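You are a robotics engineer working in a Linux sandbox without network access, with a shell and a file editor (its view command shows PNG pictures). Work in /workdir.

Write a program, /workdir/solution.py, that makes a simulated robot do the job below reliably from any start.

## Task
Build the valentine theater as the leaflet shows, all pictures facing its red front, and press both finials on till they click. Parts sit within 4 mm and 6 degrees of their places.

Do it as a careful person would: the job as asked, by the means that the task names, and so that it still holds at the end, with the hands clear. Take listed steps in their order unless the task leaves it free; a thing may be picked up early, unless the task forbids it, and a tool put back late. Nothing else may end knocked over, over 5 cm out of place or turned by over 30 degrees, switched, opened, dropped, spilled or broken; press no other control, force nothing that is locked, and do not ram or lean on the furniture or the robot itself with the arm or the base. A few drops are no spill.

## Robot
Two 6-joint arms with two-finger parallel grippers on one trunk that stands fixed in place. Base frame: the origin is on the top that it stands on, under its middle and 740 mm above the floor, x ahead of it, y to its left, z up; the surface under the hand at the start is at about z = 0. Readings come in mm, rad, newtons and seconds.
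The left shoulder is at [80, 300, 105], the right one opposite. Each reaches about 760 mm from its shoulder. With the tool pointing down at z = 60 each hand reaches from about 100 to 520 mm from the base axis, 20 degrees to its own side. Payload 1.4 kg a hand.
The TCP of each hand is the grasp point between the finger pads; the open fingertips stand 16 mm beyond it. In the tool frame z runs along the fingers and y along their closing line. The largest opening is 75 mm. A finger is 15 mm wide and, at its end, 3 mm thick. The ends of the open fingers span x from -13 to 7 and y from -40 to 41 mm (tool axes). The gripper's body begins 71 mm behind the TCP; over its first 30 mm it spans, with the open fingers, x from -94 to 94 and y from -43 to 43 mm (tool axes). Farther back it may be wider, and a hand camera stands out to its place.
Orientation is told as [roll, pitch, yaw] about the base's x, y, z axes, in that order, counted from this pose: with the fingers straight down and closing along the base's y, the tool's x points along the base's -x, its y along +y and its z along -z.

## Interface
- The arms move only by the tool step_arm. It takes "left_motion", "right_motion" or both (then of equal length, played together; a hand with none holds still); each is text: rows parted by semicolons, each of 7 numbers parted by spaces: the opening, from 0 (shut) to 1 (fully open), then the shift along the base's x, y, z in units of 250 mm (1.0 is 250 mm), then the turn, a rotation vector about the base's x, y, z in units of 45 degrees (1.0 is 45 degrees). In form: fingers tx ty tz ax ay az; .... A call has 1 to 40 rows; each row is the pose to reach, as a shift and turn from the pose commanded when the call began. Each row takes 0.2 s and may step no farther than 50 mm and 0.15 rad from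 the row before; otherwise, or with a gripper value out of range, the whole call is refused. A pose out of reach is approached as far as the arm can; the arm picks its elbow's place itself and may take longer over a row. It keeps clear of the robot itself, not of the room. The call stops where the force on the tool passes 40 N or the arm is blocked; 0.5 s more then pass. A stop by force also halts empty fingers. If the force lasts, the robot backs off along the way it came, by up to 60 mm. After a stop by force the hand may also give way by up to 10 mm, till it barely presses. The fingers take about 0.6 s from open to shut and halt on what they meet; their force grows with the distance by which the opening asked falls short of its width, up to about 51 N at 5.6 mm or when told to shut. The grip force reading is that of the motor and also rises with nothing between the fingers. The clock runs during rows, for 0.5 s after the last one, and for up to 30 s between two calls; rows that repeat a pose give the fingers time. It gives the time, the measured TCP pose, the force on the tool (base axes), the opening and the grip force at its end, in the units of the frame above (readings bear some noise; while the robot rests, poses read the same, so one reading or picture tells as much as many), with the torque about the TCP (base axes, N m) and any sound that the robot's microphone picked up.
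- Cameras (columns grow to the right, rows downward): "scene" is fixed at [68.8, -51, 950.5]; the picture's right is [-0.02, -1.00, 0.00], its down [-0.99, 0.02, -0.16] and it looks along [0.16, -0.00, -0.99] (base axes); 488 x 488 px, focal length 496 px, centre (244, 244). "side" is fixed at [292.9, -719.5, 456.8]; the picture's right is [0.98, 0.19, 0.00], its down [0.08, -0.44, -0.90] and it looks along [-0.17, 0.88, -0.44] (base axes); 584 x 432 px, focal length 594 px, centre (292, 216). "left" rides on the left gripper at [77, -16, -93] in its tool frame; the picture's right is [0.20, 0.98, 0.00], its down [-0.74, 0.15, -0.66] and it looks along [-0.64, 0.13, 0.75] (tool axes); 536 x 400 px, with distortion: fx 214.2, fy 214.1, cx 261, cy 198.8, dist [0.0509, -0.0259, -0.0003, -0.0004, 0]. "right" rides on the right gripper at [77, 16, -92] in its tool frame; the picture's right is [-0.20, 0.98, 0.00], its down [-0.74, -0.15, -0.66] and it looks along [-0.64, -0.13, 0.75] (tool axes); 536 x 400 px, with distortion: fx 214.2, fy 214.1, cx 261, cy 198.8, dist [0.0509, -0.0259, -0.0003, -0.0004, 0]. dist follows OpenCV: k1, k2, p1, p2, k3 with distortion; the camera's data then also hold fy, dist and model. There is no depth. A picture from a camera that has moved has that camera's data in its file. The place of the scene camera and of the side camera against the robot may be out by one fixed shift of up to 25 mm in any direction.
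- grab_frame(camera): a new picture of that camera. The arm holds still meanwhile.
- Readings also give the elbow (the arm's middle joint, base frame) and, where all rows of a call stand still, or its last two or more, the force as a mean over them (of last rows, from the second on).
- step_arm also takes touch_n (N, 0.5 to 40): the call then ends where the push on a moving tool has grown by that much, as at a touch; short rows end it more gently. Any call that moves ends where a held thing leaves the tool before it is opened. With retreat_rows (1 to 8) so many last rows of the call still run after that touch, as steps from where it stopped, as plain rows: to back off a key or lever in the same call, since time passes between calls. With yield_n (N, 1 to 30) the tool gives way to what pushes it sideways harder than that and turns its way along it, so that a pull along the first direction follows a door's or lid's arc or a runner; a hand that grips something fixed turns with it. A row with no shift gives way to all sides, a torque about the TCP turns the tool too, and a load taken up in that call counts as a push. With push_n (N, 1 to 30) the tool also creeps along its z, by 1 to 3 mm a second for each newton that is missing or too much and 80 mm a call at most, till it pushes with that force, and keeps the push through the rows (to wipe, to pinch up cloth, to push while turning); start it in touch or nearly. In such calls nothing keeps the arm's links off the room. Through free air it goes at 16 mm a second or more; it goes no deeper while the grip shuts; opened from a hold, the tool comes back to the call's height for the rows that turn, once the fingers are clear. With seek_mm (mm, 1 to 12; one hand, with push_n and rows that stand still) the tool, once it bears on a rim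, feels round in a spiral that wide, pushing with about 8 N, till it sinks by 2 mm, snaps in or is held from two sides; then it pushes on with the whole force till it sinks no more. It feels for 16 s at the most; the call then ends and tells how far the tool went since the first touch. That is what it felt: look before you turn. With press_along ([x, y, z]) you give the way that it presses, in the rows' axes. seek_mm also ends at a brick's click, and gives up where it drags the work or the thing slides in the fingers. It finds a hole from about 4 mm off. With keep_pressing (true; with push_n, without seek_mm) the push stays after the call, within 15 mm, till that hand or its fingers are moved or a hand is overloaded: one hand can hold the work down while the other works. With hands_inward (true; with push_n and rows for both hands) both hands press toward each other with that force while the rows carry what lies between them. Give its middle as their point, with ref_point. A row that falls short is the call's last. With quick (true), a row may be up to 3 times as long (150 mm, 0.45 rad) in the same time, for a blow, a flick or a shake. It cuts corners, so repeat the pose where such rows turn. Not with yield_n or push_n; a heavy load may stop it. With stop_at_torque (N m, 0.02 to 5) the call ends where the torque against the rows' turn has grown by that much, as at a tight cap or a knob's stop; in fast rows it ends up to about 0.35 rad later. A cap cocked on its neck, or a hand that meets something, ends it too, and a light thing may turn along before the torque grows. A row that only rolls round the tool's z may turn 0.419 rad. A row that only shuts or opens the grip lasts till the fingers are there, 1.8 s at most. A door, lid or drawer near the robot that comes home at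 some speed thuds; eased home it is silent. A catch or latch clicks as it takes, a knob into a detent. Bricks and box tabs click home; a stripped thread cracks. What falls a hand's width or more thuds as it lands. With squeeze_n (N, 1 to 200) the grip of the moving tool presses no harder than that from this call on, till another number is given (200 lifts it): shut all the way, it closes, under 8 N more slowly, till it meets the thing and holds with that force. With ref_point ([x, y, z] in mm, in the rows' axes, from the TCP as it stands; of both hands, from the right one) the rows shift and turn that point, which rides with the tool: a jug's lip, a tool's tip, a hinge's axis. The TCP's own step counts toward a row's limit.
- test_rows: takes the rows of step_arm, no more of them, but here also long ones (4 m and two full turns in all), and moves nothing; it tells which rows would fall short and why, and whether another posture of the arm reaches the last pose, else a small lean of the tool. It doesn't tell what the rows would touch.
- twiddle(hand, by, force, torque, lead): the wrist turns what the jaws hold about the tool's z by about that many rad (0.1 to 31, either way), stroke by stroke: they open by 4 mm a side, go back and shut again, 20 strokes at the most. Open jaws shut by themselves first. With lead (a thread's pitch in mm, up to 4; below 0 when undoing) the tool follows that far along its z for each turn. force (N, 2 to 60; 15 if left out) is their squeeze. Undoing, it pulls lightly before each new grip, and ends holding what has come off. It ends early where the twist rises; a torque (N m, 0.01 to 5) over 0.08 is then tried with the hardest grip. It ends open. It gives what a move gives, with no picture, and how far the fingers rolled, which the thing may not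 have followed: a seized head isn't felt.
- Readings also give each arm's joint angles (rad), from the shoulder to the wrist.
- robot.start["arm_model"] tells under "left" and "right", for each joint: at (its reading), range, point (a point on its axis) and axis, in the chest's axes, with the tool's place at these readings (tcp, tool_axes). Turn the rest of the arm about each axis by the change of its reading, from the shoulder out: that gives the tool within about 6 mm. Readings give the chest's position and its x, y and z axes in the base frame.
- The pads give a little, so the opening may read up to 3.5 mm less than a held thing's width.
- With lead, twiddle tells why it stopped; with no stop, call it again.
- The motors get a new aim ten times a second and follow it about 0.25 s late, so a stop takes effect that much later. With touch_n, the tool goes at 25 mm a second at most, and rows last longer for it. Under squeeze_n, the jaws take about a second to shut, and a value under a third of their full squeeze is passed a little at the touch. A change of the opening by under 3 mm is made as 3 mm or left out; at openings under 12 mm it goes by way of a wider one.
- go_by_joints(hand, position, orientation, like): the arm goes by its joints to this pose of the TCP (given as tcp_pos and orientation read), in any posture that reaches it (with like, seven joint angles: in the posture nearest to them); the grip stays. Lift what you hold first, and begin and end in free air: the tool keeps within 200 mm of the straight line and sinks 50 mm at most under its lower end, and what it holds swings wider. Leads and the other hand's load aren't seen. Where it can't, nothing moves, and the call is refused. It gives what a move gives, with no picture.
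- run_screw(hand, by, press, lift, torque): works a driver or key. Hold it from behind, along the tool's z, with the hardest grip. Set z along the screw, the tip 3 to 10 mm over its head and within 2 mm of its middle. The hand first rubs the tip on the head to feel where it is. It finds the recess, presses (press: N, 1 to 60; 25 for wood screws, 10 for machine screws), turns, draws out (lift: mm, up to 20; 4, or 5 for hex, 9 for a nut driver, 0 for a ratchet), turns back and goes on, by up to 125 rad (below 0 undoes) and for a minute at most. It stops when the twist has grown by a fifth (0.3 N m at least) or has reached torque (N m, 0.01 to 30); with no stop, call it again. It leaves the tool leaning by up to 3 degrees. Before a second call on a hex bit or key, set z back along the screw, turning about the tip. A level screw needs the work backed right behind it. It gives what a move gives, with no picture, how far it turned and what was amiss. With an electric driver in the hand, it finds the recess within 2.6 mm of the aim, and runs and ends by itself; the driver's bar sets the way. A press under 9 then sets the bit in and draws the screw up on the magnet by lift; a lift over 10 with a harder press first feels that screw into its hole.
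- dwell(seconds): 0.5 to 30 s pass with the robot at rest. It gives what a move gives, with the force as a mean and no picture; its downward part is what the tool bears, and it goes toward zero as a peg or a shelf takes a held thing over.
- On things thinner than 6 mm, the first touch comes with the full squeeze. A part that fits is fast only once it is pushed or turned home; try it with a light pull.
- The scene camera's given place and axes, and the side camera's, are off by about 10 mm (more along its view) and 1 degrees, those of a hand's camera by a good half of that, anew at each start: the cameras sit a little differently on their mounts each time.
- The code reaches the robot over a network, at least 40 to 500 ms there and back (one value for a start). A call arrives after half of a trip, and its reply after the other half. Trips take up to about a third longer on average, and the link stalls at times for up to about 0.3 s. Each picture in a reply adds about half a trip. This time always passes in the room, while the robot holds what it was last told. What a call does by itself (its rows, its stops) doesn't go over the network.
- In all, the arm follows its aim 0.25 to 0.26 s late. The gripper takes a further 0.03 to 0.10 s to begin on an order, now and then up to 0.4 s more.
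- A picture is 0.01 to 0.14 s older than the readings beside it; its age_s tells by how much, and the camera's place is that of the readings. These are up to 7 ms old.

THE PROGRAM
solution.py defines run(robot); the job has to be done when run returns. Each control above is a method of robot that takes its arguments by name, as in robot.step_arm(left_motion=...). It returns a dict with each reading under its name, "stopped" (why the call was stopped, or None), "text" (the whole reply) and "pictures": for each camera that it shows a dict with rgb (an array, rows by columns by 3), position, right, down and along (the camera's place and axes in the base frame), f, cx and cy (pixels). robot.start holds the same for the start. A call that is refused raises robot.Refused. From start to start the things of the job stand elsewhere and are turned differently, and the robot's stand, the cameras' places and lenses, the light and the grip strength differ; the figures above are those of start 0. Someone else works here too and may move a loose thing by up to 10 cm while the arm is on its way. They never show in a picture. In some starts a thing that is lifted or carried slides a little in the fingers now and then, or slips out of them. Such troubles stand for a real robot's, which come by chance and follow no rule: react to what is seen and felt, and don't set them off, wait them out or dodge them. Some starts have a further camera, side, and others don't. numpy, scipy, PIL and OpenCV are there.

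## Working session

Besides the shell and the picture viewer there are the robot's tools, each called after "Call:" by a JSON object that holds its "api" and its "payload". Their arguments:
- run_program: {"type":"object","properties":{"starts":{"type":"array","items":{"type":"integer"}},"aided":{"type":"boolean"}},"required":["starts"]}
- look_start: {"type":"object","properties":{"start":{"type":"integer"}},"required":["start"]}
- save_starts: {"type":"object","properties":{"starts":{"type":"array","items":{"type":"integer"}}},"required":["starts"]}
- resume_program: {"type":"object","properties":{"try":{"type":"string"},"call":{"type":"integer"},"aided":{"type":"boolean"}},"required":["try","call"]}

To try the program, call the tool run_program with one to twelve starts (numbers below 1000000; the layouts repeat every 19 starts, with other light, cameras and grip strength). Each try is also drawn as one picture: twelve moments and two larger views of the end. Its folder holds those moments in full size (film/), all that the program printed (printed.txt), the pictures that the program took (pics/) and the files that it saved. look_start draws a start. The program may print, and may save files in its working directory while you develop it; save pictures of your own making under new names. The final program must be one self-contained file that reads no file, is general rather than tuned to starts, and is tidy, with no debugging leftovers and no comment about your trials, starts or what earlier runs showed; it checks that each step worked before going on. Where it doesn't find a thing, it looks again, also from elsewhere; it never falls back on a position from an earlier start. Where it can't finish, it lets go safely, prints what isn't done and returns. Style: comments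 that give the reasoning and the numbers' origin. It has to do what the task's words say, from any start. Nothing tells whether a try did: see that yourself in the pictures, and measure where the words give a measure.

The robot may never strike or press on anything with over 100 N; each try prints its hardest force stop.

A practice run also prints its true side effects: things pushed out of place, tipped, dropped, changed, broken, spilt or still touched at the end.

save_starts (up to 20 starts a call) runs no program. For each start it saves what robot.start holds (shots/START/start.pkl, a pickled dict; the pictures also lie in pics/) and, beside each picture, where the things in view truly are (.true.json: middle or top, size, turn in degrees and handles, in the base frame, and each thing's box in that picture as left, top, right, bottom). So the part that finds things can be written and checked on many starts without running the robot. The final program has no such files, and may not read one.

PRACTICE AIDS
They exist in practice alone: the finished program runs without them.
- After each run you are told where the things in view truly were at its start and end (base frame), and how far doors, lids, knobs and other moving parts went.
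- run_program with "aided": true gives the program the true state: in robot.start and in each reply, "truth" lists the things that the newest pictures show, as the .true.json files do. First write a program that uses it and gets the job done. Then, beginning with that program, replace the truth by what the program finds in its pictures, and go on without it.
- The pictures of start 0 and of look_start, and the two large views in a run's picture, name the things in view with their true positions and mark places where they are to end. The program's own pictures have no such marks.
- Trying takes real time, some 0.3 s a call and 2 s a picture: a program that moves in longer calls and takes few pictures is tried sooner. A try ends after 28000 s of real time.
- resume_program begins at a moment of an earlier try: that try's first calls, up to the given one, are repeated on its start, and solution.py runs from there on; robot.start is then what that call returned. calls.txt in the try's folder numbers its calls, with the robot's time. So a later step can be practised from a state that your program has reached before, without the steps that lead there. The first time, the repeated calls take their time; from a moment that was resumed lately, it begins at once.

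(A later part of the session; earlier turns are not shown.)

Call:
{"api": "run_program", "payload": {"starts": [112,113,114,115,116,117,118,119,120,121,122,123], "aided": true}}

```text
start 112: the program ran to its end; ended at 1413 s after 734 calls; force stops 0; side effects: none; picture: runs/023_start112/film.png
truly, at the start (base frame, mm): grooved side wall middle [417.0, 190.0, 76.0], turned -90.0 degrees; grooved side wall middle [417.0, 270.0, 76.0], turned -90.0 degrees; red scenery card middle [393.0, -155.0, 60.0], turned -90.0 degrees; pink scenery card middle [317.0, -155.0, 60.0], turned -90.0 degrees; green scenery card middle [469.0, -155.0, 60.0], turned -90.0 degrees; yellow scenery card middle [355.0, -155.0, 60.0], turned -90.0 degrees; blue scenery card middle [434.0, -155.0, 60.0], turned -90.0 degrees; theater roof middle [257.0, 240.0, 17.0], turned -90.0 degrees; gold heart crest middle [245.0, -222.0, 35.0], turned -90.0 degrees; cat actor figure middle [245.0, -148.0, 43.0], turned -90.0 degrees; gold finial middle [270.0, -85.0, 23.0], turned -90.0 degrees; gold finial middle [218.0, -85.0, 23.0], turned -90.0 degrees; tea towel middle [343.0, 477.0, 22.0], its own corners [[479.0, 491.0, 1.0], [359.0, 539.0, 1.0], [216.0, 393.0, 1.0], [323.0, 530.0, 30.0]], 20% lying open; theater stage middle [343.0, 40.0, 16.0], turned -90.0 degrees; theater board middle [345.0, 40.0, 10.0], turned -90.0 degrees; theater leaflet middle [610.0, 40.0, 133.0], turned -90.0 degrees
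truly, at the end (base frame, mm): grooved side wall middle [355.0, -24.0, 82.0], turned 90.0 degrees; grooved side wall middle [356.0, 104.0, 82.0], turned -90.0 degrees; red scenery card middle [312.0, 41.0, 80.0], turned -90.0 degrees; pink scenery card middle [334.0, 41.0, 80.0], turned -90.0 degrees; green scenery card middle [356.0, 41.0, 80.0], turned -90.0 degrees; yellow scenery card middle [378.0, 41.0, 80.0], turned -90.0 degrees; blue scenery card middle [400.0, 41.0, 80.0], turned -90.0 degrees; theater roof middle [355.0, 40.0, 146.0], turned -90.0 degrees; gold heart crest middle [355.0, 40.0, 169.0], turned -90.0 degrees; cat actor figure middle [275.0, 9.0, 49.0], turned -90.0 degrees; gold finial middle [356.0, 106.0, 157.0], turned -163.0 degrees; gold finial middle [355.0, -26.0, 157.0], turned -161.0 degrees; tea towel middle [343.0, 477.0, 22.0], its own corners [[479.0, 491.0, 1.0], [359.0, 539.0, 1.0], [216.0, 393.0, 1.0], [323.0, 530.0, 30.0]], 20% lying open
Setback: the finial_a is not where it was seen.
The theater is built.

start 113: the program ran to its end; ended at 1277 s after 739 calls; force stops 0; side effects: none; picture: runs/023_start113/film.png
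truly, at the start (base frame, mm): grooved side wall middle [367.0, 140.0, 76.0], turned -90.0 degrees; grooved side wall middle [367.0, 220.0, 76.0], turned -90.0 degrees; red scenery card middle [343.0, -205.0, 60.0], turned -90.0 degrees; pink scenery card middle [267.0, -205.0, 60.0], turned -90.0 degrees; green scenery card middle [419.0, -205.0, 60.0], turned -90.0 degrees; yellow scenery card middle [305.0, -205.0, 60.0], turned -90.0 degrees; blue scenery card middle [384.0, -205.0, 60.0], turned -90.0 degrees; theater roof middle [207.0, 190.0, 17.0], turned -90.0 degrees; gold heart crest middle [195.0, -272.0, 35.0], turned -90.0 degrees; cat actor figure middle [195.0, -198.0, 43.0], turned -90.0 degrees; gold finial middle [220.0, -135.0, 23.0], turned -90.0 degrees; gold finial middle [168.0, -135.0, 23.0], turned -90.0 degrees; tea towel middle [293.0, 427.0, 22.0], its own corners [[429.0, 441.0, 1.0], [309.0, 489.0, 1.0], [166.0, 343.0, 1.0], [273.0, 480.0, 30.0]], 20% lying open; theater stage middle [293.0, -10.0, 16.0], turned -90.0 degrees; theater board middle [295.0, -10.0, 10.0], turned -90.0 degrees; theater leaflet middle [560.0, -10.0, 133.0], turned -90.0 degrees
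truly, at the end (base frame, mm): grooved side wall middle [305.0, -74.0, 82.0], turned 90.0 degrees; grooved side wall middle [305.0, 54.0, 82.0], turned -90.0 degrees; red scenery card middle [262.0, -11.0, 80.0], turned -90.0 degrees; pink scenery card middle [283.0, -11.0, 80.0], turned -90.0 degrees; green scenery card middle [305.0, -11.0, 80.0], turned -90.0 degrees; yellow scenery card middle [328.0, -11.0, 80.0], turned -90.0 degrees; blue scenery card middle [350.0, -11.0, 80.0], turned -90.0 degrees; theater roof middle [305.0, -10.0, 146.0], turned -90.0 degrees; gold heart crest middle [305.0, -11.0, 169.0], turned -91.0 degrees; cat actor figure middle [225.0, -41.0, 49.0], turned -90.0 degrees; gold finial middle [305.0, 56.0, 157.0], turned -71.0 degrees; gold finial middle [305.0, -77.0, 157.0], turned -65.0 degrees; tea towel middle [293.0, 427.0, 22.0], its own corners [[429.0, 441.0, 1.0], [309.0, 489.0, 1.0], [166.0, 343.0, 1.0], [273.0, 480.0, 30.0]], 20% lying open
The theater is built.

start 114: the program ran to its end; ended at 1650 s after 832 calls; force stops 0; side effects: none; picture: runs/023_start114/film.png
truly, at the start (base frame, mm): grooved side wall middle [367.0, 140.0, 76.0], turned -90.0 degrees; grooved side wall middle [367.0, 220.0, 76.0], turned -90.0 degrees; red scenery card middle [343.0, -205.0, 60.0], turned -90.0 degrees; pink scenery card middle [267.0, -205.0, 60.0], turned -90.0 degrees; green scenery card middle [419.0, -205.0, 60.0], turned -90.0 degrees; yellow scenery card middle [305.0, -205.0, 60.0], turned -90.0 degrees; blue scenery card middle [384.0, -205.0, 60.0], turned -90.0 degrees; theater roof middle [207.0, 190.0, 17.0], turned -90.0 degrees; gold heart crest middle [195.0, -272.0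, 35.0], turned -90.0 degrees; cat actor figure middle [195.0, -198.0, 43.0], turned -90.0 degrees; gold finial middle [236.0, -154.0, 16.0], turned 153.0 degrees; gold finial middle [153.0, -138.0, 16.0], turned 109.0 degrees; tea towel middle [293.0, 427.0, 22.0], its own corners [[429.0, 441.0, 1.0], [309.0, 489.0, 1.0], [166.0, 343.0, 1.0], [273.0, 480.0, 30.0]], 20% lying open; theater stage middle [293.0, -10.0, 16.0], turned -90.0 degrees; theater board middle [295.0, -10.0, 10.0], turned -90.0 degrees; theater leaflet middle [560.0, -10.0, 133.0], turned -90.0 degrees
truly, at the end (base frame, mm): grooved side wall middle [305.0, -73.0, 82.0], turned 90.0 degrees; grooved side wall middle [305.0, 54.0, 82.0], turned -90.0 degrees; red scenery card middle [261.0, -10.0, 80.0], turned -90.0 degrees; pink scenery card middle [283.0, -10.0, 80.0], turned -90.0 degrees; green scenery card middle [305.0, -10.0, 80.0], turned -90.0 degrees; yellow scenery card middle [327.0, -10.0, 80.0], turned -90.0 degrees; blue scenery card middle [349.0, -10.0, 80.0], turned -90.0 degrees; theater roof middle [305.0, -10.0, 146.0], turned -90.0 degrees; gold heart crest middle [305.0, -10.0, 169.0], turned -90.0 degrees; cat actor figure middle [225.0, -41.0, 49.0], turned -90.0 degrees; gold finial middle [305.0, -76.0, 157.0], turned -177.0 degrees; gold finial middle [305.0, 57.0, 157.0], turned 173.0 degrees; tea towel middle [293.0, 427.0, 22.0], its own corners [[429.0, 441.0, 1.0], [309.0, 489.0, 1.0], [166.0, 343.0, 1.0], [273.0, 480.0, 30.0]], 20% lying open
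Setback: as the cat is held, its place is out of reach.
Setback: as the cat is held, its place is out of reach.
Setback: as the cat is held, its place is out of reach.
The theater is built.

start 115: the program ran to its end; ended at 1223 s after 742 calls; force stops 0; side effects: none; picture: runs/023_start115/film.png
truly, at the start (base frame, mm): grooved side wall middle [417.0, 190.0, 76.0], turned -90.0 degrees; grooved side wall middle [417.0, 270.0, 76.0], turned -90.0 degrees; red scenery card middle [393.0, -155.0, 60.0], turned -90.0 degrees; pink scenery card middle [317.0, -155.0, 60.0], turned -90.0 degrees; green scenery card middle [470.0, -155.0, 60.0], turned -90.0 degrees; yellow scenery card middle [355.0, -155.0, 60.0], turned -90.0 degrees; blue scenery card middle [434.0, -155.0, 60.0], turned -90.0 degrees; theater roof middle [235.0, 289.0, 17.0], turned -24.0 degrees; gold heart crest middle [245.0, -222.0, 35.0], turned -90.0 degrees; cat actor figure middle [245.0, -148.0, 43.0], turned -90.0 degrees; gold finial middle [288.0, -99.0, 16.0], turned -139.0 degrees; gold finial middle [218.0, -85.0, 23.0], turned -90.0 degrees; tea towel middle [343.0, 477.0, 22.0], its own corners [[479.0, 491.0, 1.0], [359.0, 539.0, 1.0], [216.0, 393.0, 1.0], [323.0, 530.0, 30.0]], 20% lying open; theater stage middle [343.0, 40.0, 16.0], turned -90.0 degrees; theater board middle [345.0, 40.0, 10.0], turned -90.0 degrees; theater leaflet middle [611.0, 31.0, 133.0], turned -90.0 degrees
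truly, at the end (base frame, mm): grooved side wall middle [356.0, -24.0, 82.0], turned 90.0 degrees; grooved side wall middle [356.0, 104.0, 82.0], turned -90.0 degrees; red scenery card middle [312.0, 40.0, 80.0], turned -90.0 degrees; pink scenery card middle [334.0, 40.0, 80.0], turned -90.0 degrees; green scenery card middle [356.0, 40.0, 80.0], turned -90.0 degrees; yellow scenery card middle [378.0, 40.0, 80.0], turned -90.0 degrees; blue scenery card middle [400.0, 40.0, 80.0], turned -90.0 degrees; theater roof middle [356.0, 40.0, 146.0], turned -90.0 degrees; gold heart crest middle [357.0, 40.0, 169.0], turned -90.0 degrees; cat actor figure middle [275.0, 9.0, 49.0], turned -90.0 degrees; gold finial middle [356.0, 107.0, 157.0], turned 178.0 degrees; gold finial middle [356.0, -26.0, 157.0], turned -158.0 degrees; tea towel middle [343.0, 477.0, 22.0], its own corners [[479.0, 491.0, 1.0], [359.0, 539.0, 1.0], [216.0, 393.0, 1.0], [323.0, 530.0, 30.0]], 20% lying open
The theater is built.

start 116: the program ran to its end; ended at 1166 s after 761 calls; force stops 0; side effects: none; picture: runs/023_start116/film.png
truly, at the start (base frame, mm): grooved side wall middle [571.0, 193.0, 76.0], turned -135.0 degrees; grooved side wall middle [627.0, 250.0, 76.0], turned -135.0 degrees; red scenery card middle [310.0, -34.0, 60.0], turned -135.0 degrees; pink scenery card middle [256.0, 20.0, 60.0], turned -135.0 degrees; green scenery card middle [364.0, -88.0, 60.0], turned -135.0 degrees; yellow scenery card middle [283.0, -7.0, 60.0], turned -135.0 degrees; blue scenery card middle [339.0, -63.0, 60.0], turned -135.0 degrees; theater roof middle [464.0, 431.0, 16.0], turned 119.0 degrees; gold heart crest middle [158.0, 23.0, 35.0],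 turned -135.0 degrees; cat actor figure middle [210.0, 76.0, 43.0], turned -135.0 degrees; gold finial middle [272.0, 103.0, 23.0], turned -135.0 degrees; gold finial middle [235.0, 139.0, 23.0], turned -135.0 degrees; theater stage middle [412.0, 139.0, 16.0], turned -135.0 degrees; theater board middle [414.0, 138.0, 10.0], turned -135.0 degrees; tea towel middle [721.0, 448.0, 22.0], its own corners [[828.0, 362.0, 1.0], [777.0, 481.0, 1.0], [572.0, 478.0, 1.0], [745.0, 500.0, 30.0]], 20% lying open; theater leaflet middle [601.0, -49.0, 133.0], turned -135.0 degrees
truly, at the end (base frame, mm): grooved side wall middle [376.0, 86.0, 82.0], turned 45.0 degrees; grooved side wall middle [466.0, 176.0, 82.0], turned -135.0 degrees; red scenery card middle [390.0, 163.0, 80.0], turned -135.0 degrees; pink scenery card middle [406.0, 147.0, 80.0], turned -135.0 degrees; green scenery card middle [421.0, 131.0, 80.0], turned -135.0 degrees; yellow scenery card middle [437.0, 116.0, 80.0], turned -135.0 degrees; blue scenery card middle [453.0, 100.0, 80.0], turned -135.0 degrees; theater roof middle [421.0, 131.0, 146.0], turned 45.0 degrees; gold heart crest middle [421.0, 131.0, 169.0], turned -135.0 degrees; cat actor figure middle [342.0, 165.0, 49.0], turned -135.0 degrees; gold finial middle [468.0, 178.0, 157.0], turned -142.0 degrees; gold finial middle [374.0, 84.0, 157.0], turned -132.0 degrees; theater leaflet middle [601.0, -49.0, 133.0], turned -135.0 degrees; theater stage middle [412.0, 139.0, 16.0], turned -135.0 degrees
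The theater is built.

start 117: the program ran to its end; ended at 1257 s after 690 calls; force stops 0; side effects: none; picture: runs/023_start117/film.png
truly, at the start (base frame, mm): grooved side wall middle [367.0, 190.0, 76.0], turned -90.0 degrees; grooved side wall middle [367.0, 270.0, 76.0], turned -90.0 degrees; red scenery card middle [343.0, -155.0, 60.0], turned -90.0 degrees; pink scenery card middle [267.0, -155.0, 60.0], turned -90.0 degrees; green scenery card middle [419.0, -155.0, 60.0], turned -90.0 degrees; yellow scenery card middle [305.0, -155.0, 60.0], turned -90.0 degrees; blue scenery card middle [384.0, -155.0, 60.0], turned -90.0 degrees; theater roof middle [207.0, 240.0, 17.0], turned -90.0 degrees; gold heart crest middle [195.0, -222.0, 35.0], turned -90.0 degrees; cat actor figure middle [195.0, -148.0, 43.0], turned -90.0 degrees; gold finial middle [220.0, -85.0, 23.0], turned -90.0 degrees; gold finial middle [168.0, -85.0, 23.0], turned -90.0 degrees; tea towel middle [293.0, 477.0, 22.0], its own corners [[429.0, 491.0, 1.0], [309.0, 539.0, 1.0], [166.0, 393.0, 1.0], [273.0, 530.0, 30.0]], 20% lying open; theater stage middle [293.0, 40.0, 16.0], turned -90.0 degrees; theater board middle [295.0, 40.0, 10.0], turned -90.0 degrees; theater leaflet middle [565.0, 29.0, 133.0], turned -91.0 degrees
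truly, at the end (base frame, mm): grooved side wall middle [305.0, -23.0, 82.0], turned 90.0 degrees; grooved side wall middle [305.0, 104.0, 82.0], turned -90.0 degrees; red scenery card middle [261.0, 41.0, 80.0], turned -90.0 degrees; pink scenery card middle [283.0, 41.0, 80.0], turned -90.0 degrees; green scenery card middle [305.0, 41.0, 80.0], turned -90.0 degrees; yellow scenery card middle [327.0, 41.0, 80.0], turned -90.0 degrees; blue scenery card middle [349.0, 41.0, 80.0], turned -90.0 degrees; theater roof middle [305.0, 40.0, 146.0], turned -90.0 degrees; gold heart crest middle [305.0, 40.0, 169.0], turned -90.0 degrees; cat actor figure middle [225.0, 9.0, 49.0], turned -90.0 degrees; gold finial middle [305.0, 106.0, 157.0], turned -85.0 degrees; gold finial middle [305.0, -26.0, 157.0], turned -64.0 degrees; tea towel middle [293.0, 477.0, 22.0], its own corners [[429.0, 491.0, 1.0], [309.0, 539.0, 1.0], [166.0, 393.0, 1.0], [273.0, 530.0, 30.0]], 20% lying open
The theater is built.

start 118: the program ran to its end; ended at 1275 s after 699 calls; force stops 0; side effects: none; picture: runs/023_start118/film.png
truly, at the start (base frame, mm): grooved side wall middle [417.0, 240.0, 76.0], turned -90.0 degrees; grooved side wall middle [417.0, 320.0, 76.0], turned -90.0 degrees; red scenery card middle [393.0, -105.0, 60.0], turned -90.0 degrees; pink scenery card middle [317.0, -105.0, 60.0], turned -90.0 degrees; green scenery card middle [470.0, -105.0, 60.0], turned -90.0 degrees; yellow scenery card middle [355.0, -105.0, 60.0], turned -90.0 degrees; blue scenery card middle [434.0, -105.0, 60.0], turned -90.0 degrees; theater roof middle [209.0, 326.0, 17.0], turned -82.0 degrees; gold heart crest middle [245.0, -172.0, 35.0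], turned -90.0 degrees; cat actor figure middle [245.0, -98.0, 43.0], turned -90.0 degrees; gold finial middle [257.0, -59.0, 16.0], turned -98.0 degrees; gold finial middle [218.0, -35.0, 23.0], turned -90.0 degrees; theater stage middle [343.0, 90.0, 16.0], turned -90.0 degrees; theater board middle [345.0, 90.0, 10.0], turned -90.0 degrees; tea towel middle [343.0, 527.0, 22.0], its own corners [[479.0, 541.0, 1.0], [359.0, 589.0, 1.0], [216.0, 443.0, 1.0], [323.0, 580.0, 30.0]], 20% lying open; theater leaflet middle [610.0, 90.0, 133.0], turned -90.0 degrees
truly, at the end (base frame, mm): grooved side wall middle [355.0, 26.0, 82.0], turned 90.0 degrees; grooved side wall middle [356.0, 154.0, 82.0], turned -90.0 degrees; red scenery card middle [312.0, 91.0, 80.0], turned -90.0 degrees; pink scenery card middle [334.0, 91.0, 80.0], turned -90.0 degrees; green scenery card middle [356.0, 91.0, 80.0], turned -90.0 degrees; yellow scenery card middle [378.0, 91.0, 80.0], turned -90.0 degrees; blue scenery card middle [400.0, 90.0, 80.0], turned -90.0 degrees; theater roof middle [355.0, 90.0, 146.0], turned -90.0 degrees; gold heart crest middle [355.0, 90.0, 169.0], turned -90.0 degrees; cat actor figure middle [275.0, 59.0, 49.0], turned -90.0 degrees; gold finial middle [356.0, 157.0, 157.0], turned -146.0 degrees; gold finial middle [355.0, 24.0, 157.0], turned 174.0 degrees; tea towel middle [343.0, 527.0, 22.0], its own corners [[479.0, 541.0, 1.0], [359.0, 589.0, 1.0], [216.0, 443.0, 1.0], [323.0, 580.0, 30.0]], 20% lying open
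The theater is built.

start 119: the program ran to its end; ended at 1304 s after 694 calls; force stops 0; side effects: none; picture: runs/023_start119/film.png
truly, at the start (base frame, mm): grooved side wall middle [417.0, 290.0, 76.0], turned -90.0 degrees; grooved side wall middle [417.0, 370.0, 76.0], turned -90.0 degrees; red scenery card middle [393.0, -55.0, 60.0], turned -90.0 degrees; pink scenery card middle [317.0, -55.0, 60.0], turned -90.0 degrees; green scenery card middle [469.0, -55.0, 60.0], turned -90.0 degrees; yellow scenery card middle [355.0, -55.0, 60.0], turned -90.0 degrees; blue scenery card middle [434.0, -55.0, 60.0], turned -90.0 degrees; theater roof middle [257.0, 340.0, 17.0], turned -90.0 degrees; gold heart crest middle [245.0, -122.0, 35.0], turned -90.0 degrees; cat actor figure middle [245.0, -48.0, 43.0], turned -90.0 degrees; gold finial middle [270.0, 15.0, 23.0], turned -90.0 degrees; gold finial middle [218.0, 15.0, 23.0], turned -90.0 degrees; theater stage middle [343.0, 140.0, 16.0], turned -90.0 degrees; theater board middle [345.0, 140.0, 10.0], turned -90.0 degrees; theater leaflet middle [615.0, 128.0, 133.0], turned -90.0 degrees; tea towel middle [343.0, 577.0, 22.0], its own corners [[479.0, 591.0, 1.0], [359.0, 639.0, 1.0], [216.0, 493.0, 1.0], [323.0, 630.0, 30.0]], 20% lying open
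truly, at the end (base frame, mm): grooved side wall middle [355.0, 77.0, 82.0], turned 90.0 degrees; grooved side wall middle [355.0, 204.0, 82.0], turned -90.0 degrees; red scenery card middle [311.0, 141.0, 80.0], turned -90.0 degrees; pink scenery card middle [333.0, 141.0, 80.0], turned -90.0 degrees; green scenery card middle [355.0, 141.0, 80.0], turned -90.0 degrees; yellow scenery card middle [377.0, 141.0, 80.0], turned -90.0 degrees; blue scenery card middle [399.0, 141.0, 80.0], turned -90.0 degrees; theater roof middle [355.0, 140.0, 146.0], turned -90.0 degrees; gold heart crest middle [355.0, 140.0, 169.0], turned -90.0 degrees; cat actor figure middle [275.0, 110.0, 49.0], turned -90.0 degrees; gold finial middle [355.0, 207.0, 157.0], turned -43.0 degrees; gold finial middle [355.0, 74.0, 157.0], turned -93.0 degrees; tea towel middle [343.0, 577.0, 22.0], its own corners [[479.0, 591.0, 1.0], [359.0, 639.0, 1.0], [216.0, 493.0, 1.0], [323.0, 630.0, 30.0]], 20% lying open; theater stage middle [343.0, 140.0, 16.0], turned -90.0 degrees; theater board middle [345.0, 140.0, 10.0], turned -90.0 degrees
The theater is built.

start 120: the program ran to its end; ended at 1275 s after 796 calls; force stops 0; side effects: none; picture: runs/023_start120/film.png
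truly, at the start (base frame, mm): grooved side wall middle [367.0, 90.0, 76.0], turned -90.0 degrees; grooved side wall middle [367.0, 170.0, 76.0], turned -90.0 degrees; red scenery card middle [343.0, -255.0, 60.0], turned -90.0 degrees; pink scenery card middle [267.0, -255.0, 60.0], turned -90.0 degrees; green scenery card middle [419.0, -255.0, 60.0], turned -90.0 degrees; yellow scenery card middle [305.0, -255.0, 60.0], turned -90.0 degrees; blue scenery card middle [384.0, -255.0, 60.0], turned -90.0 degrees; theater roof middle [207.0, 140.0, 17.0], turned -90.0 degrees; gold heart crest middle [195.0, -322.0, 35.0], turned -90.0 degrees; cat actor figure middle [195.0, -248.0, 43.0], turned -90.0 degrees; gold finial middle [208.0, -170.0, 16.0], turned -124.0 degrees; gold finial middle [168.0, -185.0, 23.0], turned -90.0 degrees; tea towel middle [293.0, 377.0, 22.0], its own corners [[429.0, 391.0, 1.0], [309.0, 439.0, 1.0], [166.0, 293.0, 1.0], [273.0, 430.0, 30.0]], 20% lying open; theater stage middle [293.0, -60.0, 16.0], turned -90.0 degrees; theater board middle [295.0, -60.0, 10.0], turned -90.0 degrees; theater leaflet middle [564.0, -56.0, 133.0], turned -91.0 degrees
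truly, at the end (base frame, mm): grooved side wall middle [305.0, -124.0, 82.0], turned 90.0 degrees; grooved side wall middle [305.0, 3.0, 82.0], turned -90.0 degrees; red scenery card middle [261.0, -61.0, 80.0], turned -90.0 degrees; pink scenery card middle [283.0, -61.0, 80.0], turned -90.0 degrees; green scenery card middle [305.0, -61.0, 80.0], turned -90.0 degrees; yellow scenery card middle [327.0, -61.0, 80.0], turned -90.0 degrees; blue scenery card middle [349.0, -61.0, 80.0], turned -90.0 degrees; theater roof middle [305.0, -61.0, 146.0], turned -90.0 degrees; gold heart crest middle [305.0, -61.0, 169.0], turned -90.0 degrees; cat actor figure middle [225.0, -91.0, 49.0], turned -90.0 degrees; gold finial middle [305.0, 6.0, 157.0], turned 108.0 degrees; gold finial middle [305.0, -127.0, 157.0], turned -49.0 degrees; tea towel middle [293.0, 377.0, 22.0], its own corners [[429.0, 391.0, 1.0], [309.0, 439.0, 1.0], [166.0, 293.0, 1.0], [273.0, 430.0, 30.0]], 20% lying open
The theater is built.

start 121: the program ran to its end; ended at 1119 s after 701 calls; force stops 0; side effects: none; picture: runs/023_start121/film.png
truly, at the start (base frame, mm): grooved side wall middle [417.0, 190.0, 76.0], turned -90.0 degrees; grooved side wall middle [417.0, 270.0, 76.0], turned -90.0 degrees; red scenery card middle [393.0, -155.0, 60.0], turned -90.0 degrees; pink scenery card middle [317.0, -155.0, 60.0], turned -90.0 degrees; green scenery card middle [470.0, -155.0, 60.0], turned -90.0 degrees; yellow scenery card middle [355.0, -155.0, 60.0], turned -90.0 degrees; blue scenery card middle [434.0, -155.0, 60.0], turned -90.0 degrees; theater roof middle [230.0, 277.0, 17.0], turned -18.0 degrees; gold heart crest middle [245.0, -222.0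, 35.0], turned -90.0 degrees; cat actor figure middle [245.0, -148.0, 43.0], turned -90.0 degrees; gold finial middle [278.0, -101.0, 16.0], turned -122.0 degrees; gold finial middle [218.0, -85.0, 23.0], turned -90.0 degrees; tea towel middle [343.0, 477.0, 22.0], its own corners [[479.0, 491.0, 1.0], [359.0, 539.0, 1.0], [216.0, 393.0, 1.0], [323.0, 530.0, 30.0]], 20% lying open; theater stage middle [343.0, 40.0, 16.0], turned -90.0 degrees; theater board middle [345.0, 40.0, 10.0], turned -90.0 degrees; theater leaflet middle [610.0, 40.0, 133.0], turned -90.0 degrees
truly, at the end (base frame, mm): grooved side wall middle [355.0, -24.0, 82.0], turned 90.0 degrees; grooved side wall middle [355.0, 104.0, 82.0], turned -90.0 degrees; red scenery card middle [311.0, 41.0, 80.0], turned -90.0 degrees; pink scenery card middle [333.0, 41.0, 80.0], turned -90.0 degrees; green scenery card middle [355.0, 41.0, 80.0], turned -90.0 degrees; yellow scenery card middle [377.0, 41.0, 80.0], turned -90.0 degrees; blue scenery card middle [399.0, 40.0, 80.0], turned -90.0 degrees; theater roof middle [355.0, 40.0, 146.0], turned -90.0 degrees; gold heart crest middle [355.0, 40.0, 169.0], turned -90.0 degrees; cat actor figure middle [275.0, 9.0, 49.0], turned -90.0 degrees; gold finial middle [355.0, 107.0, 157.0], turned 174.0 degrees; gold finial middle [355.0, -26.0, 157.0], turned -156.0 degrees; tea towel middle [343.0, 477.0, 22.0], its own corners [[479.0, 491.0, 1.0], [359.0, 539.0, 1.0], [216.0, 393.0, 1.0], [323.0, 530.0, 30.0]], 20% lying open
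The theater is built.

start 122: the program ran to its end; ended at 1302 s after 773 calls; force stops 0; side effects: none; picture: runs/023_start122/film.png
truly, at the start (base frame, mm): grooved side wall middle [417.0, 90.0, 76.0], turned -90.0 degrees; grooved side wall middle [417.0, 170.0, 76.0], turned -90.0 degrees; red scenery card middle [393.0, -255.0, 60.0], turned -90.0 degrees; pink scenery card middle [317.0, -255.0, 60.0], turned -90.0 degrees; green scenery card middle [469.0, -255.0, 60.0], turned -90.0 degrees; yellow scenery card middle [355.0, -255.0, 60.0], turned -90.0 degrees; blue scenery card middle [434.0, -255.0, 60.0], turned -90.0 degrees; theater roof middle [257.0, 140.0, 17.0], turned -90.0 degrees; gold heart crest middle [245.0, -322.0, 35.0], turned -90.0 degrees; cat actor figure middle [245.0, -248.0, 43.0], turned -90.0 degrees; gold finial middle [272.0, -202.0, 16.0], turned 134.0 degrees; gold finial middle [218.0, -185.0, 23.0], turned -90.0 degrees; tea towel middle [343.0, 377.0, 22.0], its own corners [[479.0, 391.0, 1.0], [359.0, 439.0, 1.0], [216.0, 293.0, 1.0], [323.0, 430.0, 30.0]], 20% lying open; theater stage middle [343.0, -60.0, 16.0], turned -90.0 degrees; theater board middle [345.0, -60.0, 10.0], turned -90.0 degrees; theater leaflet middle [610.0, -60.0, 133.0], turned -90.0 degrees
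truly, at the end (base frame, mm): grooved side wall middle [355.0, -124.0, 82.0], turned 90.0 degrees; grooved side wall middle [355.0, 4.0, 82.0], turned -90.0 degrees; red scenery card middle [311.0, -61.0, 80.0], turned -90.0 degrees; pink scenery card middle [333.0, -61.0, 80.0], turned -90.0 degrees; green scenery card middle [355.0, -61.0, 80.0], turned -90.0 degrees; yellow scenery card middle [377.0, -61.0, 80.0], turned -90.0 degrees; blue scenery card middle [399.0, -61.0, 80.0], turned -90.0 degrees; theater roof middle [356.0, -60.0, 146.0], turned -90.0 degrees; gold heart crest middle [356.0, -60.0, 169.0], turned -90.0 degrees; cat actor figure middle [275.0, -91.0, 49.0], turned -90.0 degrees; gold finial middle [355.0, 6.0, 157.0], turned -162.0 degrees; gold finial middle [355.0, -126.0, 157.0], turned -62.0 degrees; tea towel middle [343.0, 377.0, 22.0], its own corners [[479.0, 391.0, 1.0], [359.0, 439.0, 1.0], [216.0, 293.0, 1.0], [323.0, 430.0, 30.0]], 20% lying open
The theater is built.

start 123: the program ran to its end; ended at 1179 s after 753 calls; force stops 0; side effects: none; picture: runs/023_start123/film.png
truly, at the start (base frame, mm): grooved side wall middle [417.0, 190.0, 76.0], turned -90.0 degrees; grooved side wall middle [417.0, 270.0, 76.0], turned -90.0 degrees; red scenery card middle [393.0, -155.0, 60.0], turned -90.0 degrees; pink scenery card middle [317.0, -155.0, 60.0], turned -90.0 degrees; green scenery card middle [469.0, -155.0, 60.0], turned -90.0 degrees; yellow scenery card middle [355.0, -155.0, 60.0], turned -90.0 degrees; blue scenery card middle [434.0, -155.0, 60.0], turned -90.0 degrees; theater roof middle [257.0, 240.0, 17.0], turned -90.0 degrees; gold heart crest middle [245.0, -222.0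, 35.0], turned -90.0 degrees; cat actor figure middle [245.0, -148.0, 43.0], turned -90.0 degrees; gold finial middle [260.0, -105.0, 16.0], turned -62.0 degrees; gold finial middle [218.0, -85.0, 23.0], turned -90.0 degrees; tea towel middle [343.0, 477.0, 22.0], its own corners [[479.0, 491.0, 1.0], [359.0, 539.0, 1.0], [216.0, 393.0, 1.0], [323.0, 530.0, 30.0]], 20% lying open; theater stage middle [343.0, 40.0, 16.0], turned -90.0 degrees; theater board middle [345.0, 40.0, 10.0], turned -90.0 degrees; theater leaflet middle [614.0, 41.0, 133.0], turned -91.0 degrees
truly, at the end (base frame, mm): grooved side wall middle [355.0, -24.0, 82.0], turned 90.0 degrees; grooved side wall middle [355.0, 104.0, 82.0], turned -90.0 degrees; red scenery card middle [312.0, 39.0, 80.0], turned -90.0 degrees; pink scenery card middle [333.0, 39.0, 80.0], turned -90.0 degrees; green scenery card middle [356.0, 40.0, 80.0], turned -90.0 degrees; yellow scenery card middle [378.0, 40.0, 80.0], turned -90.0 degrees; blue scenery card middle [400.0, 40.0, 80.0], turned -90.0 degrees; theater roof middle [356.0, 40.0, 146.0], turned -90.0 degrees; gold heart crest middle [356.0, 40.0, 169.0], turned -90.0 degrees; cat actor figure middle [275.0, 9.0, 49.0], turned -90.0 degrees; gold finial middle [355.0, 106.0, 157.0], turned 88.0 degrees; gold finial middle [355.0, -26.0, 157.0], turned -162.0 degrees; tea towel middle [343.0, 477.0, 22.0], its own corners [[479.0, 491.0, 1.0], [359.0, 539.0, 1.0], [216.0, 393.0, 1.0], [323.0, 530.0, 30.0]], 20% lying open
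The theater is built.
```

View /workdir/runs/023_start114/film.png

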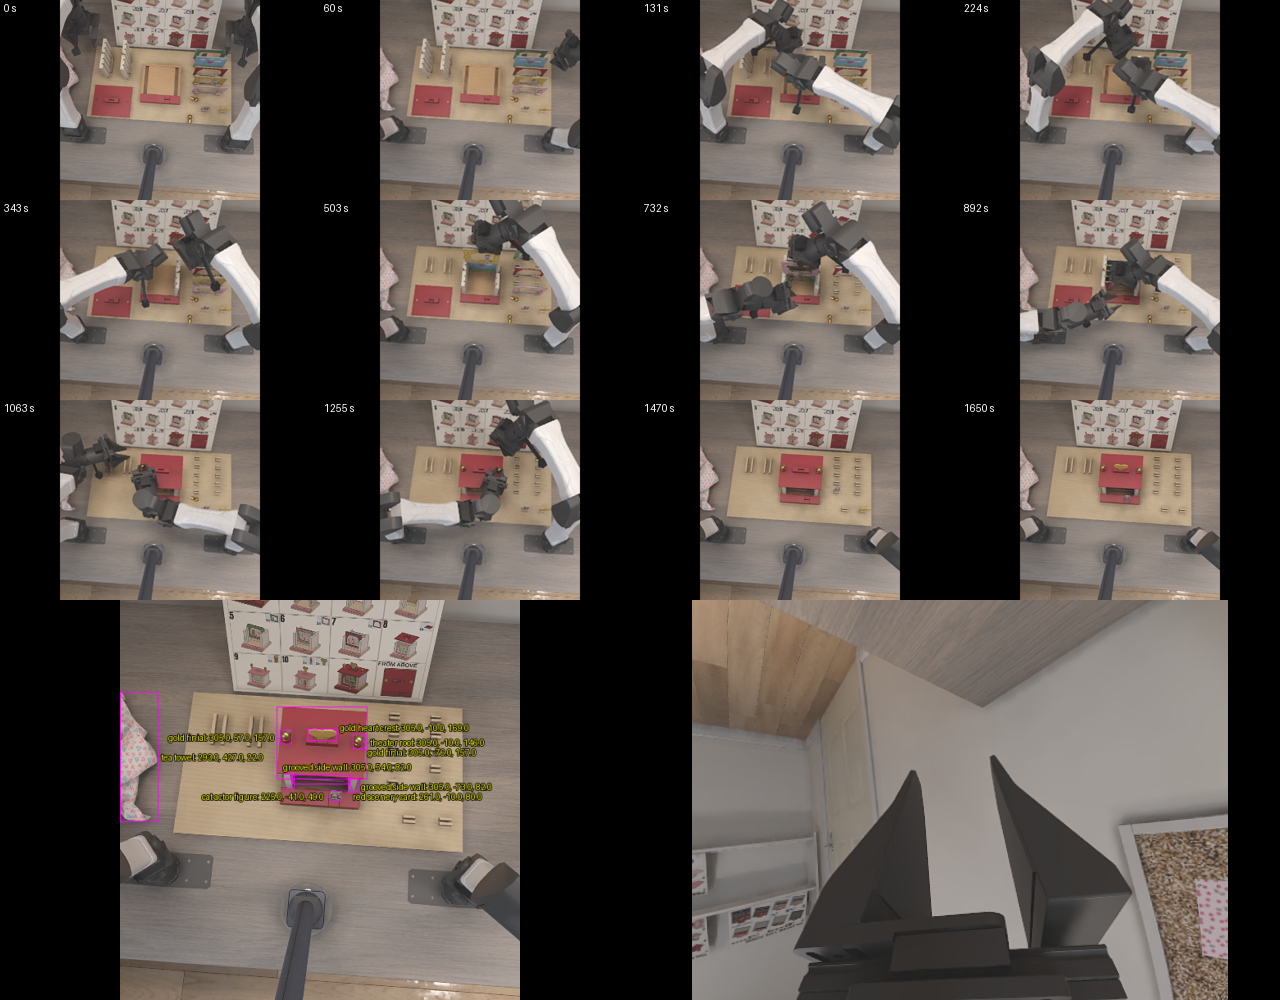

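```bash
cd /workdir; grep -n "mark\|Setback\|cat" runs/023_start114/said.txt | cut -c1-200 | tail -70
```

```text
4:[21] mark wall_a
13:[33] mark wall_a over
17:[49] mark left
19:[54] mark wall_a
28:[72] mark wall_a over
33:[102] mark left
36:[107] mark wall_b
45:[120] mark wall_b over
50:[149] mark left
53:[154] mark blue
62:[168] mark blue over
67:[208] mark left
70:[213] mark yellow
79:[226] mark yellow over
84:[266] mark left
87:[271] mark green
96:[287] mark green over
101:[328] mark left
104:[333] mark pink
113:[346] mark pink over
118:[386] mark left
121:[391] mark curtain
130:[405] mark curtain over
135:[444] mark left
138:[449] mark roof
147:[464] mark roof over
152:[490] mark left
155:[495] mark finial_a
164:[511] mark finial_a over
179:[544] mark left
182:[549] mark finial_b
191:[563] mark finial_b over
195:[581] mark left
197:[586] mark finial_b
206:[599] mark finial_b over
221:[632] mark left
224:[637] mark cat
225:[637] PLAN cat right hd90 t20 at(0, 0, 64) 0 False (array([ -25., -150.]), 0) (2.62, 9)
226:[639] approach cat [ 0.42 64.  ] [-0.01 -0.04  0.   -0.    0.34 -0.01]
227:[642] approach cat [ 0.45 70.  ] [ 0.04 -0.05 -0.   -0.   -0.04 -0.06]
233:[651] mark cat over
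241:[686] mark left
242:[688] left cat [  0.29 144.  ] [-0.09  0.39 -0.2   0.05 -0.13  0.3 ]
243:[691] mark cat
244:[691] PLAN cat right hd0 t40 at(0, 0, 68) 0 False None 2.62
245:[693] approach cat [  0.56 117.  ] [ 0.   -0.13  0.12 -0.15  0.29 -0.03]
246:[696] approach cat [  0.57 119.  ] [-0.02 -0.05  0.08 -0.07  0.04 -0.06]
250:[700] trouble as the cat is held, its place is out of reach
253:[702] trouble as the cat is held, its place is out of reach
256:[704] trouble as the cat is held, its place is out of reach
261:[710] mark cat over
266:[734] mark left
267:[736] left cat [  0.57 171.  ] [ 0.32 -0.88  0.27 -0.08  0.04 -0.09]
268:[739] mark cat
269:[739] PLAN cat right hd0 t40 at(0, 0, 68) 0 False None 2.62
270:[741] approach cat [  0.57 120.  ] [-0.03 -0.02  0.06 -0.07  0.26 -0.02]
271:[744] approach cat [  0.58 120.  ] [-0.04 -0.    0.07 -0.    0.03 -0.06]
277:[754] mark cat over
282:[780] mark left
283:[782] left cat [  0.59 179.  ] [ 0.29 -0.17  0.14  0.    0.03  0.07]
285:[786] mark heart
294:[800] mark heart over
299:[828] mark left
```

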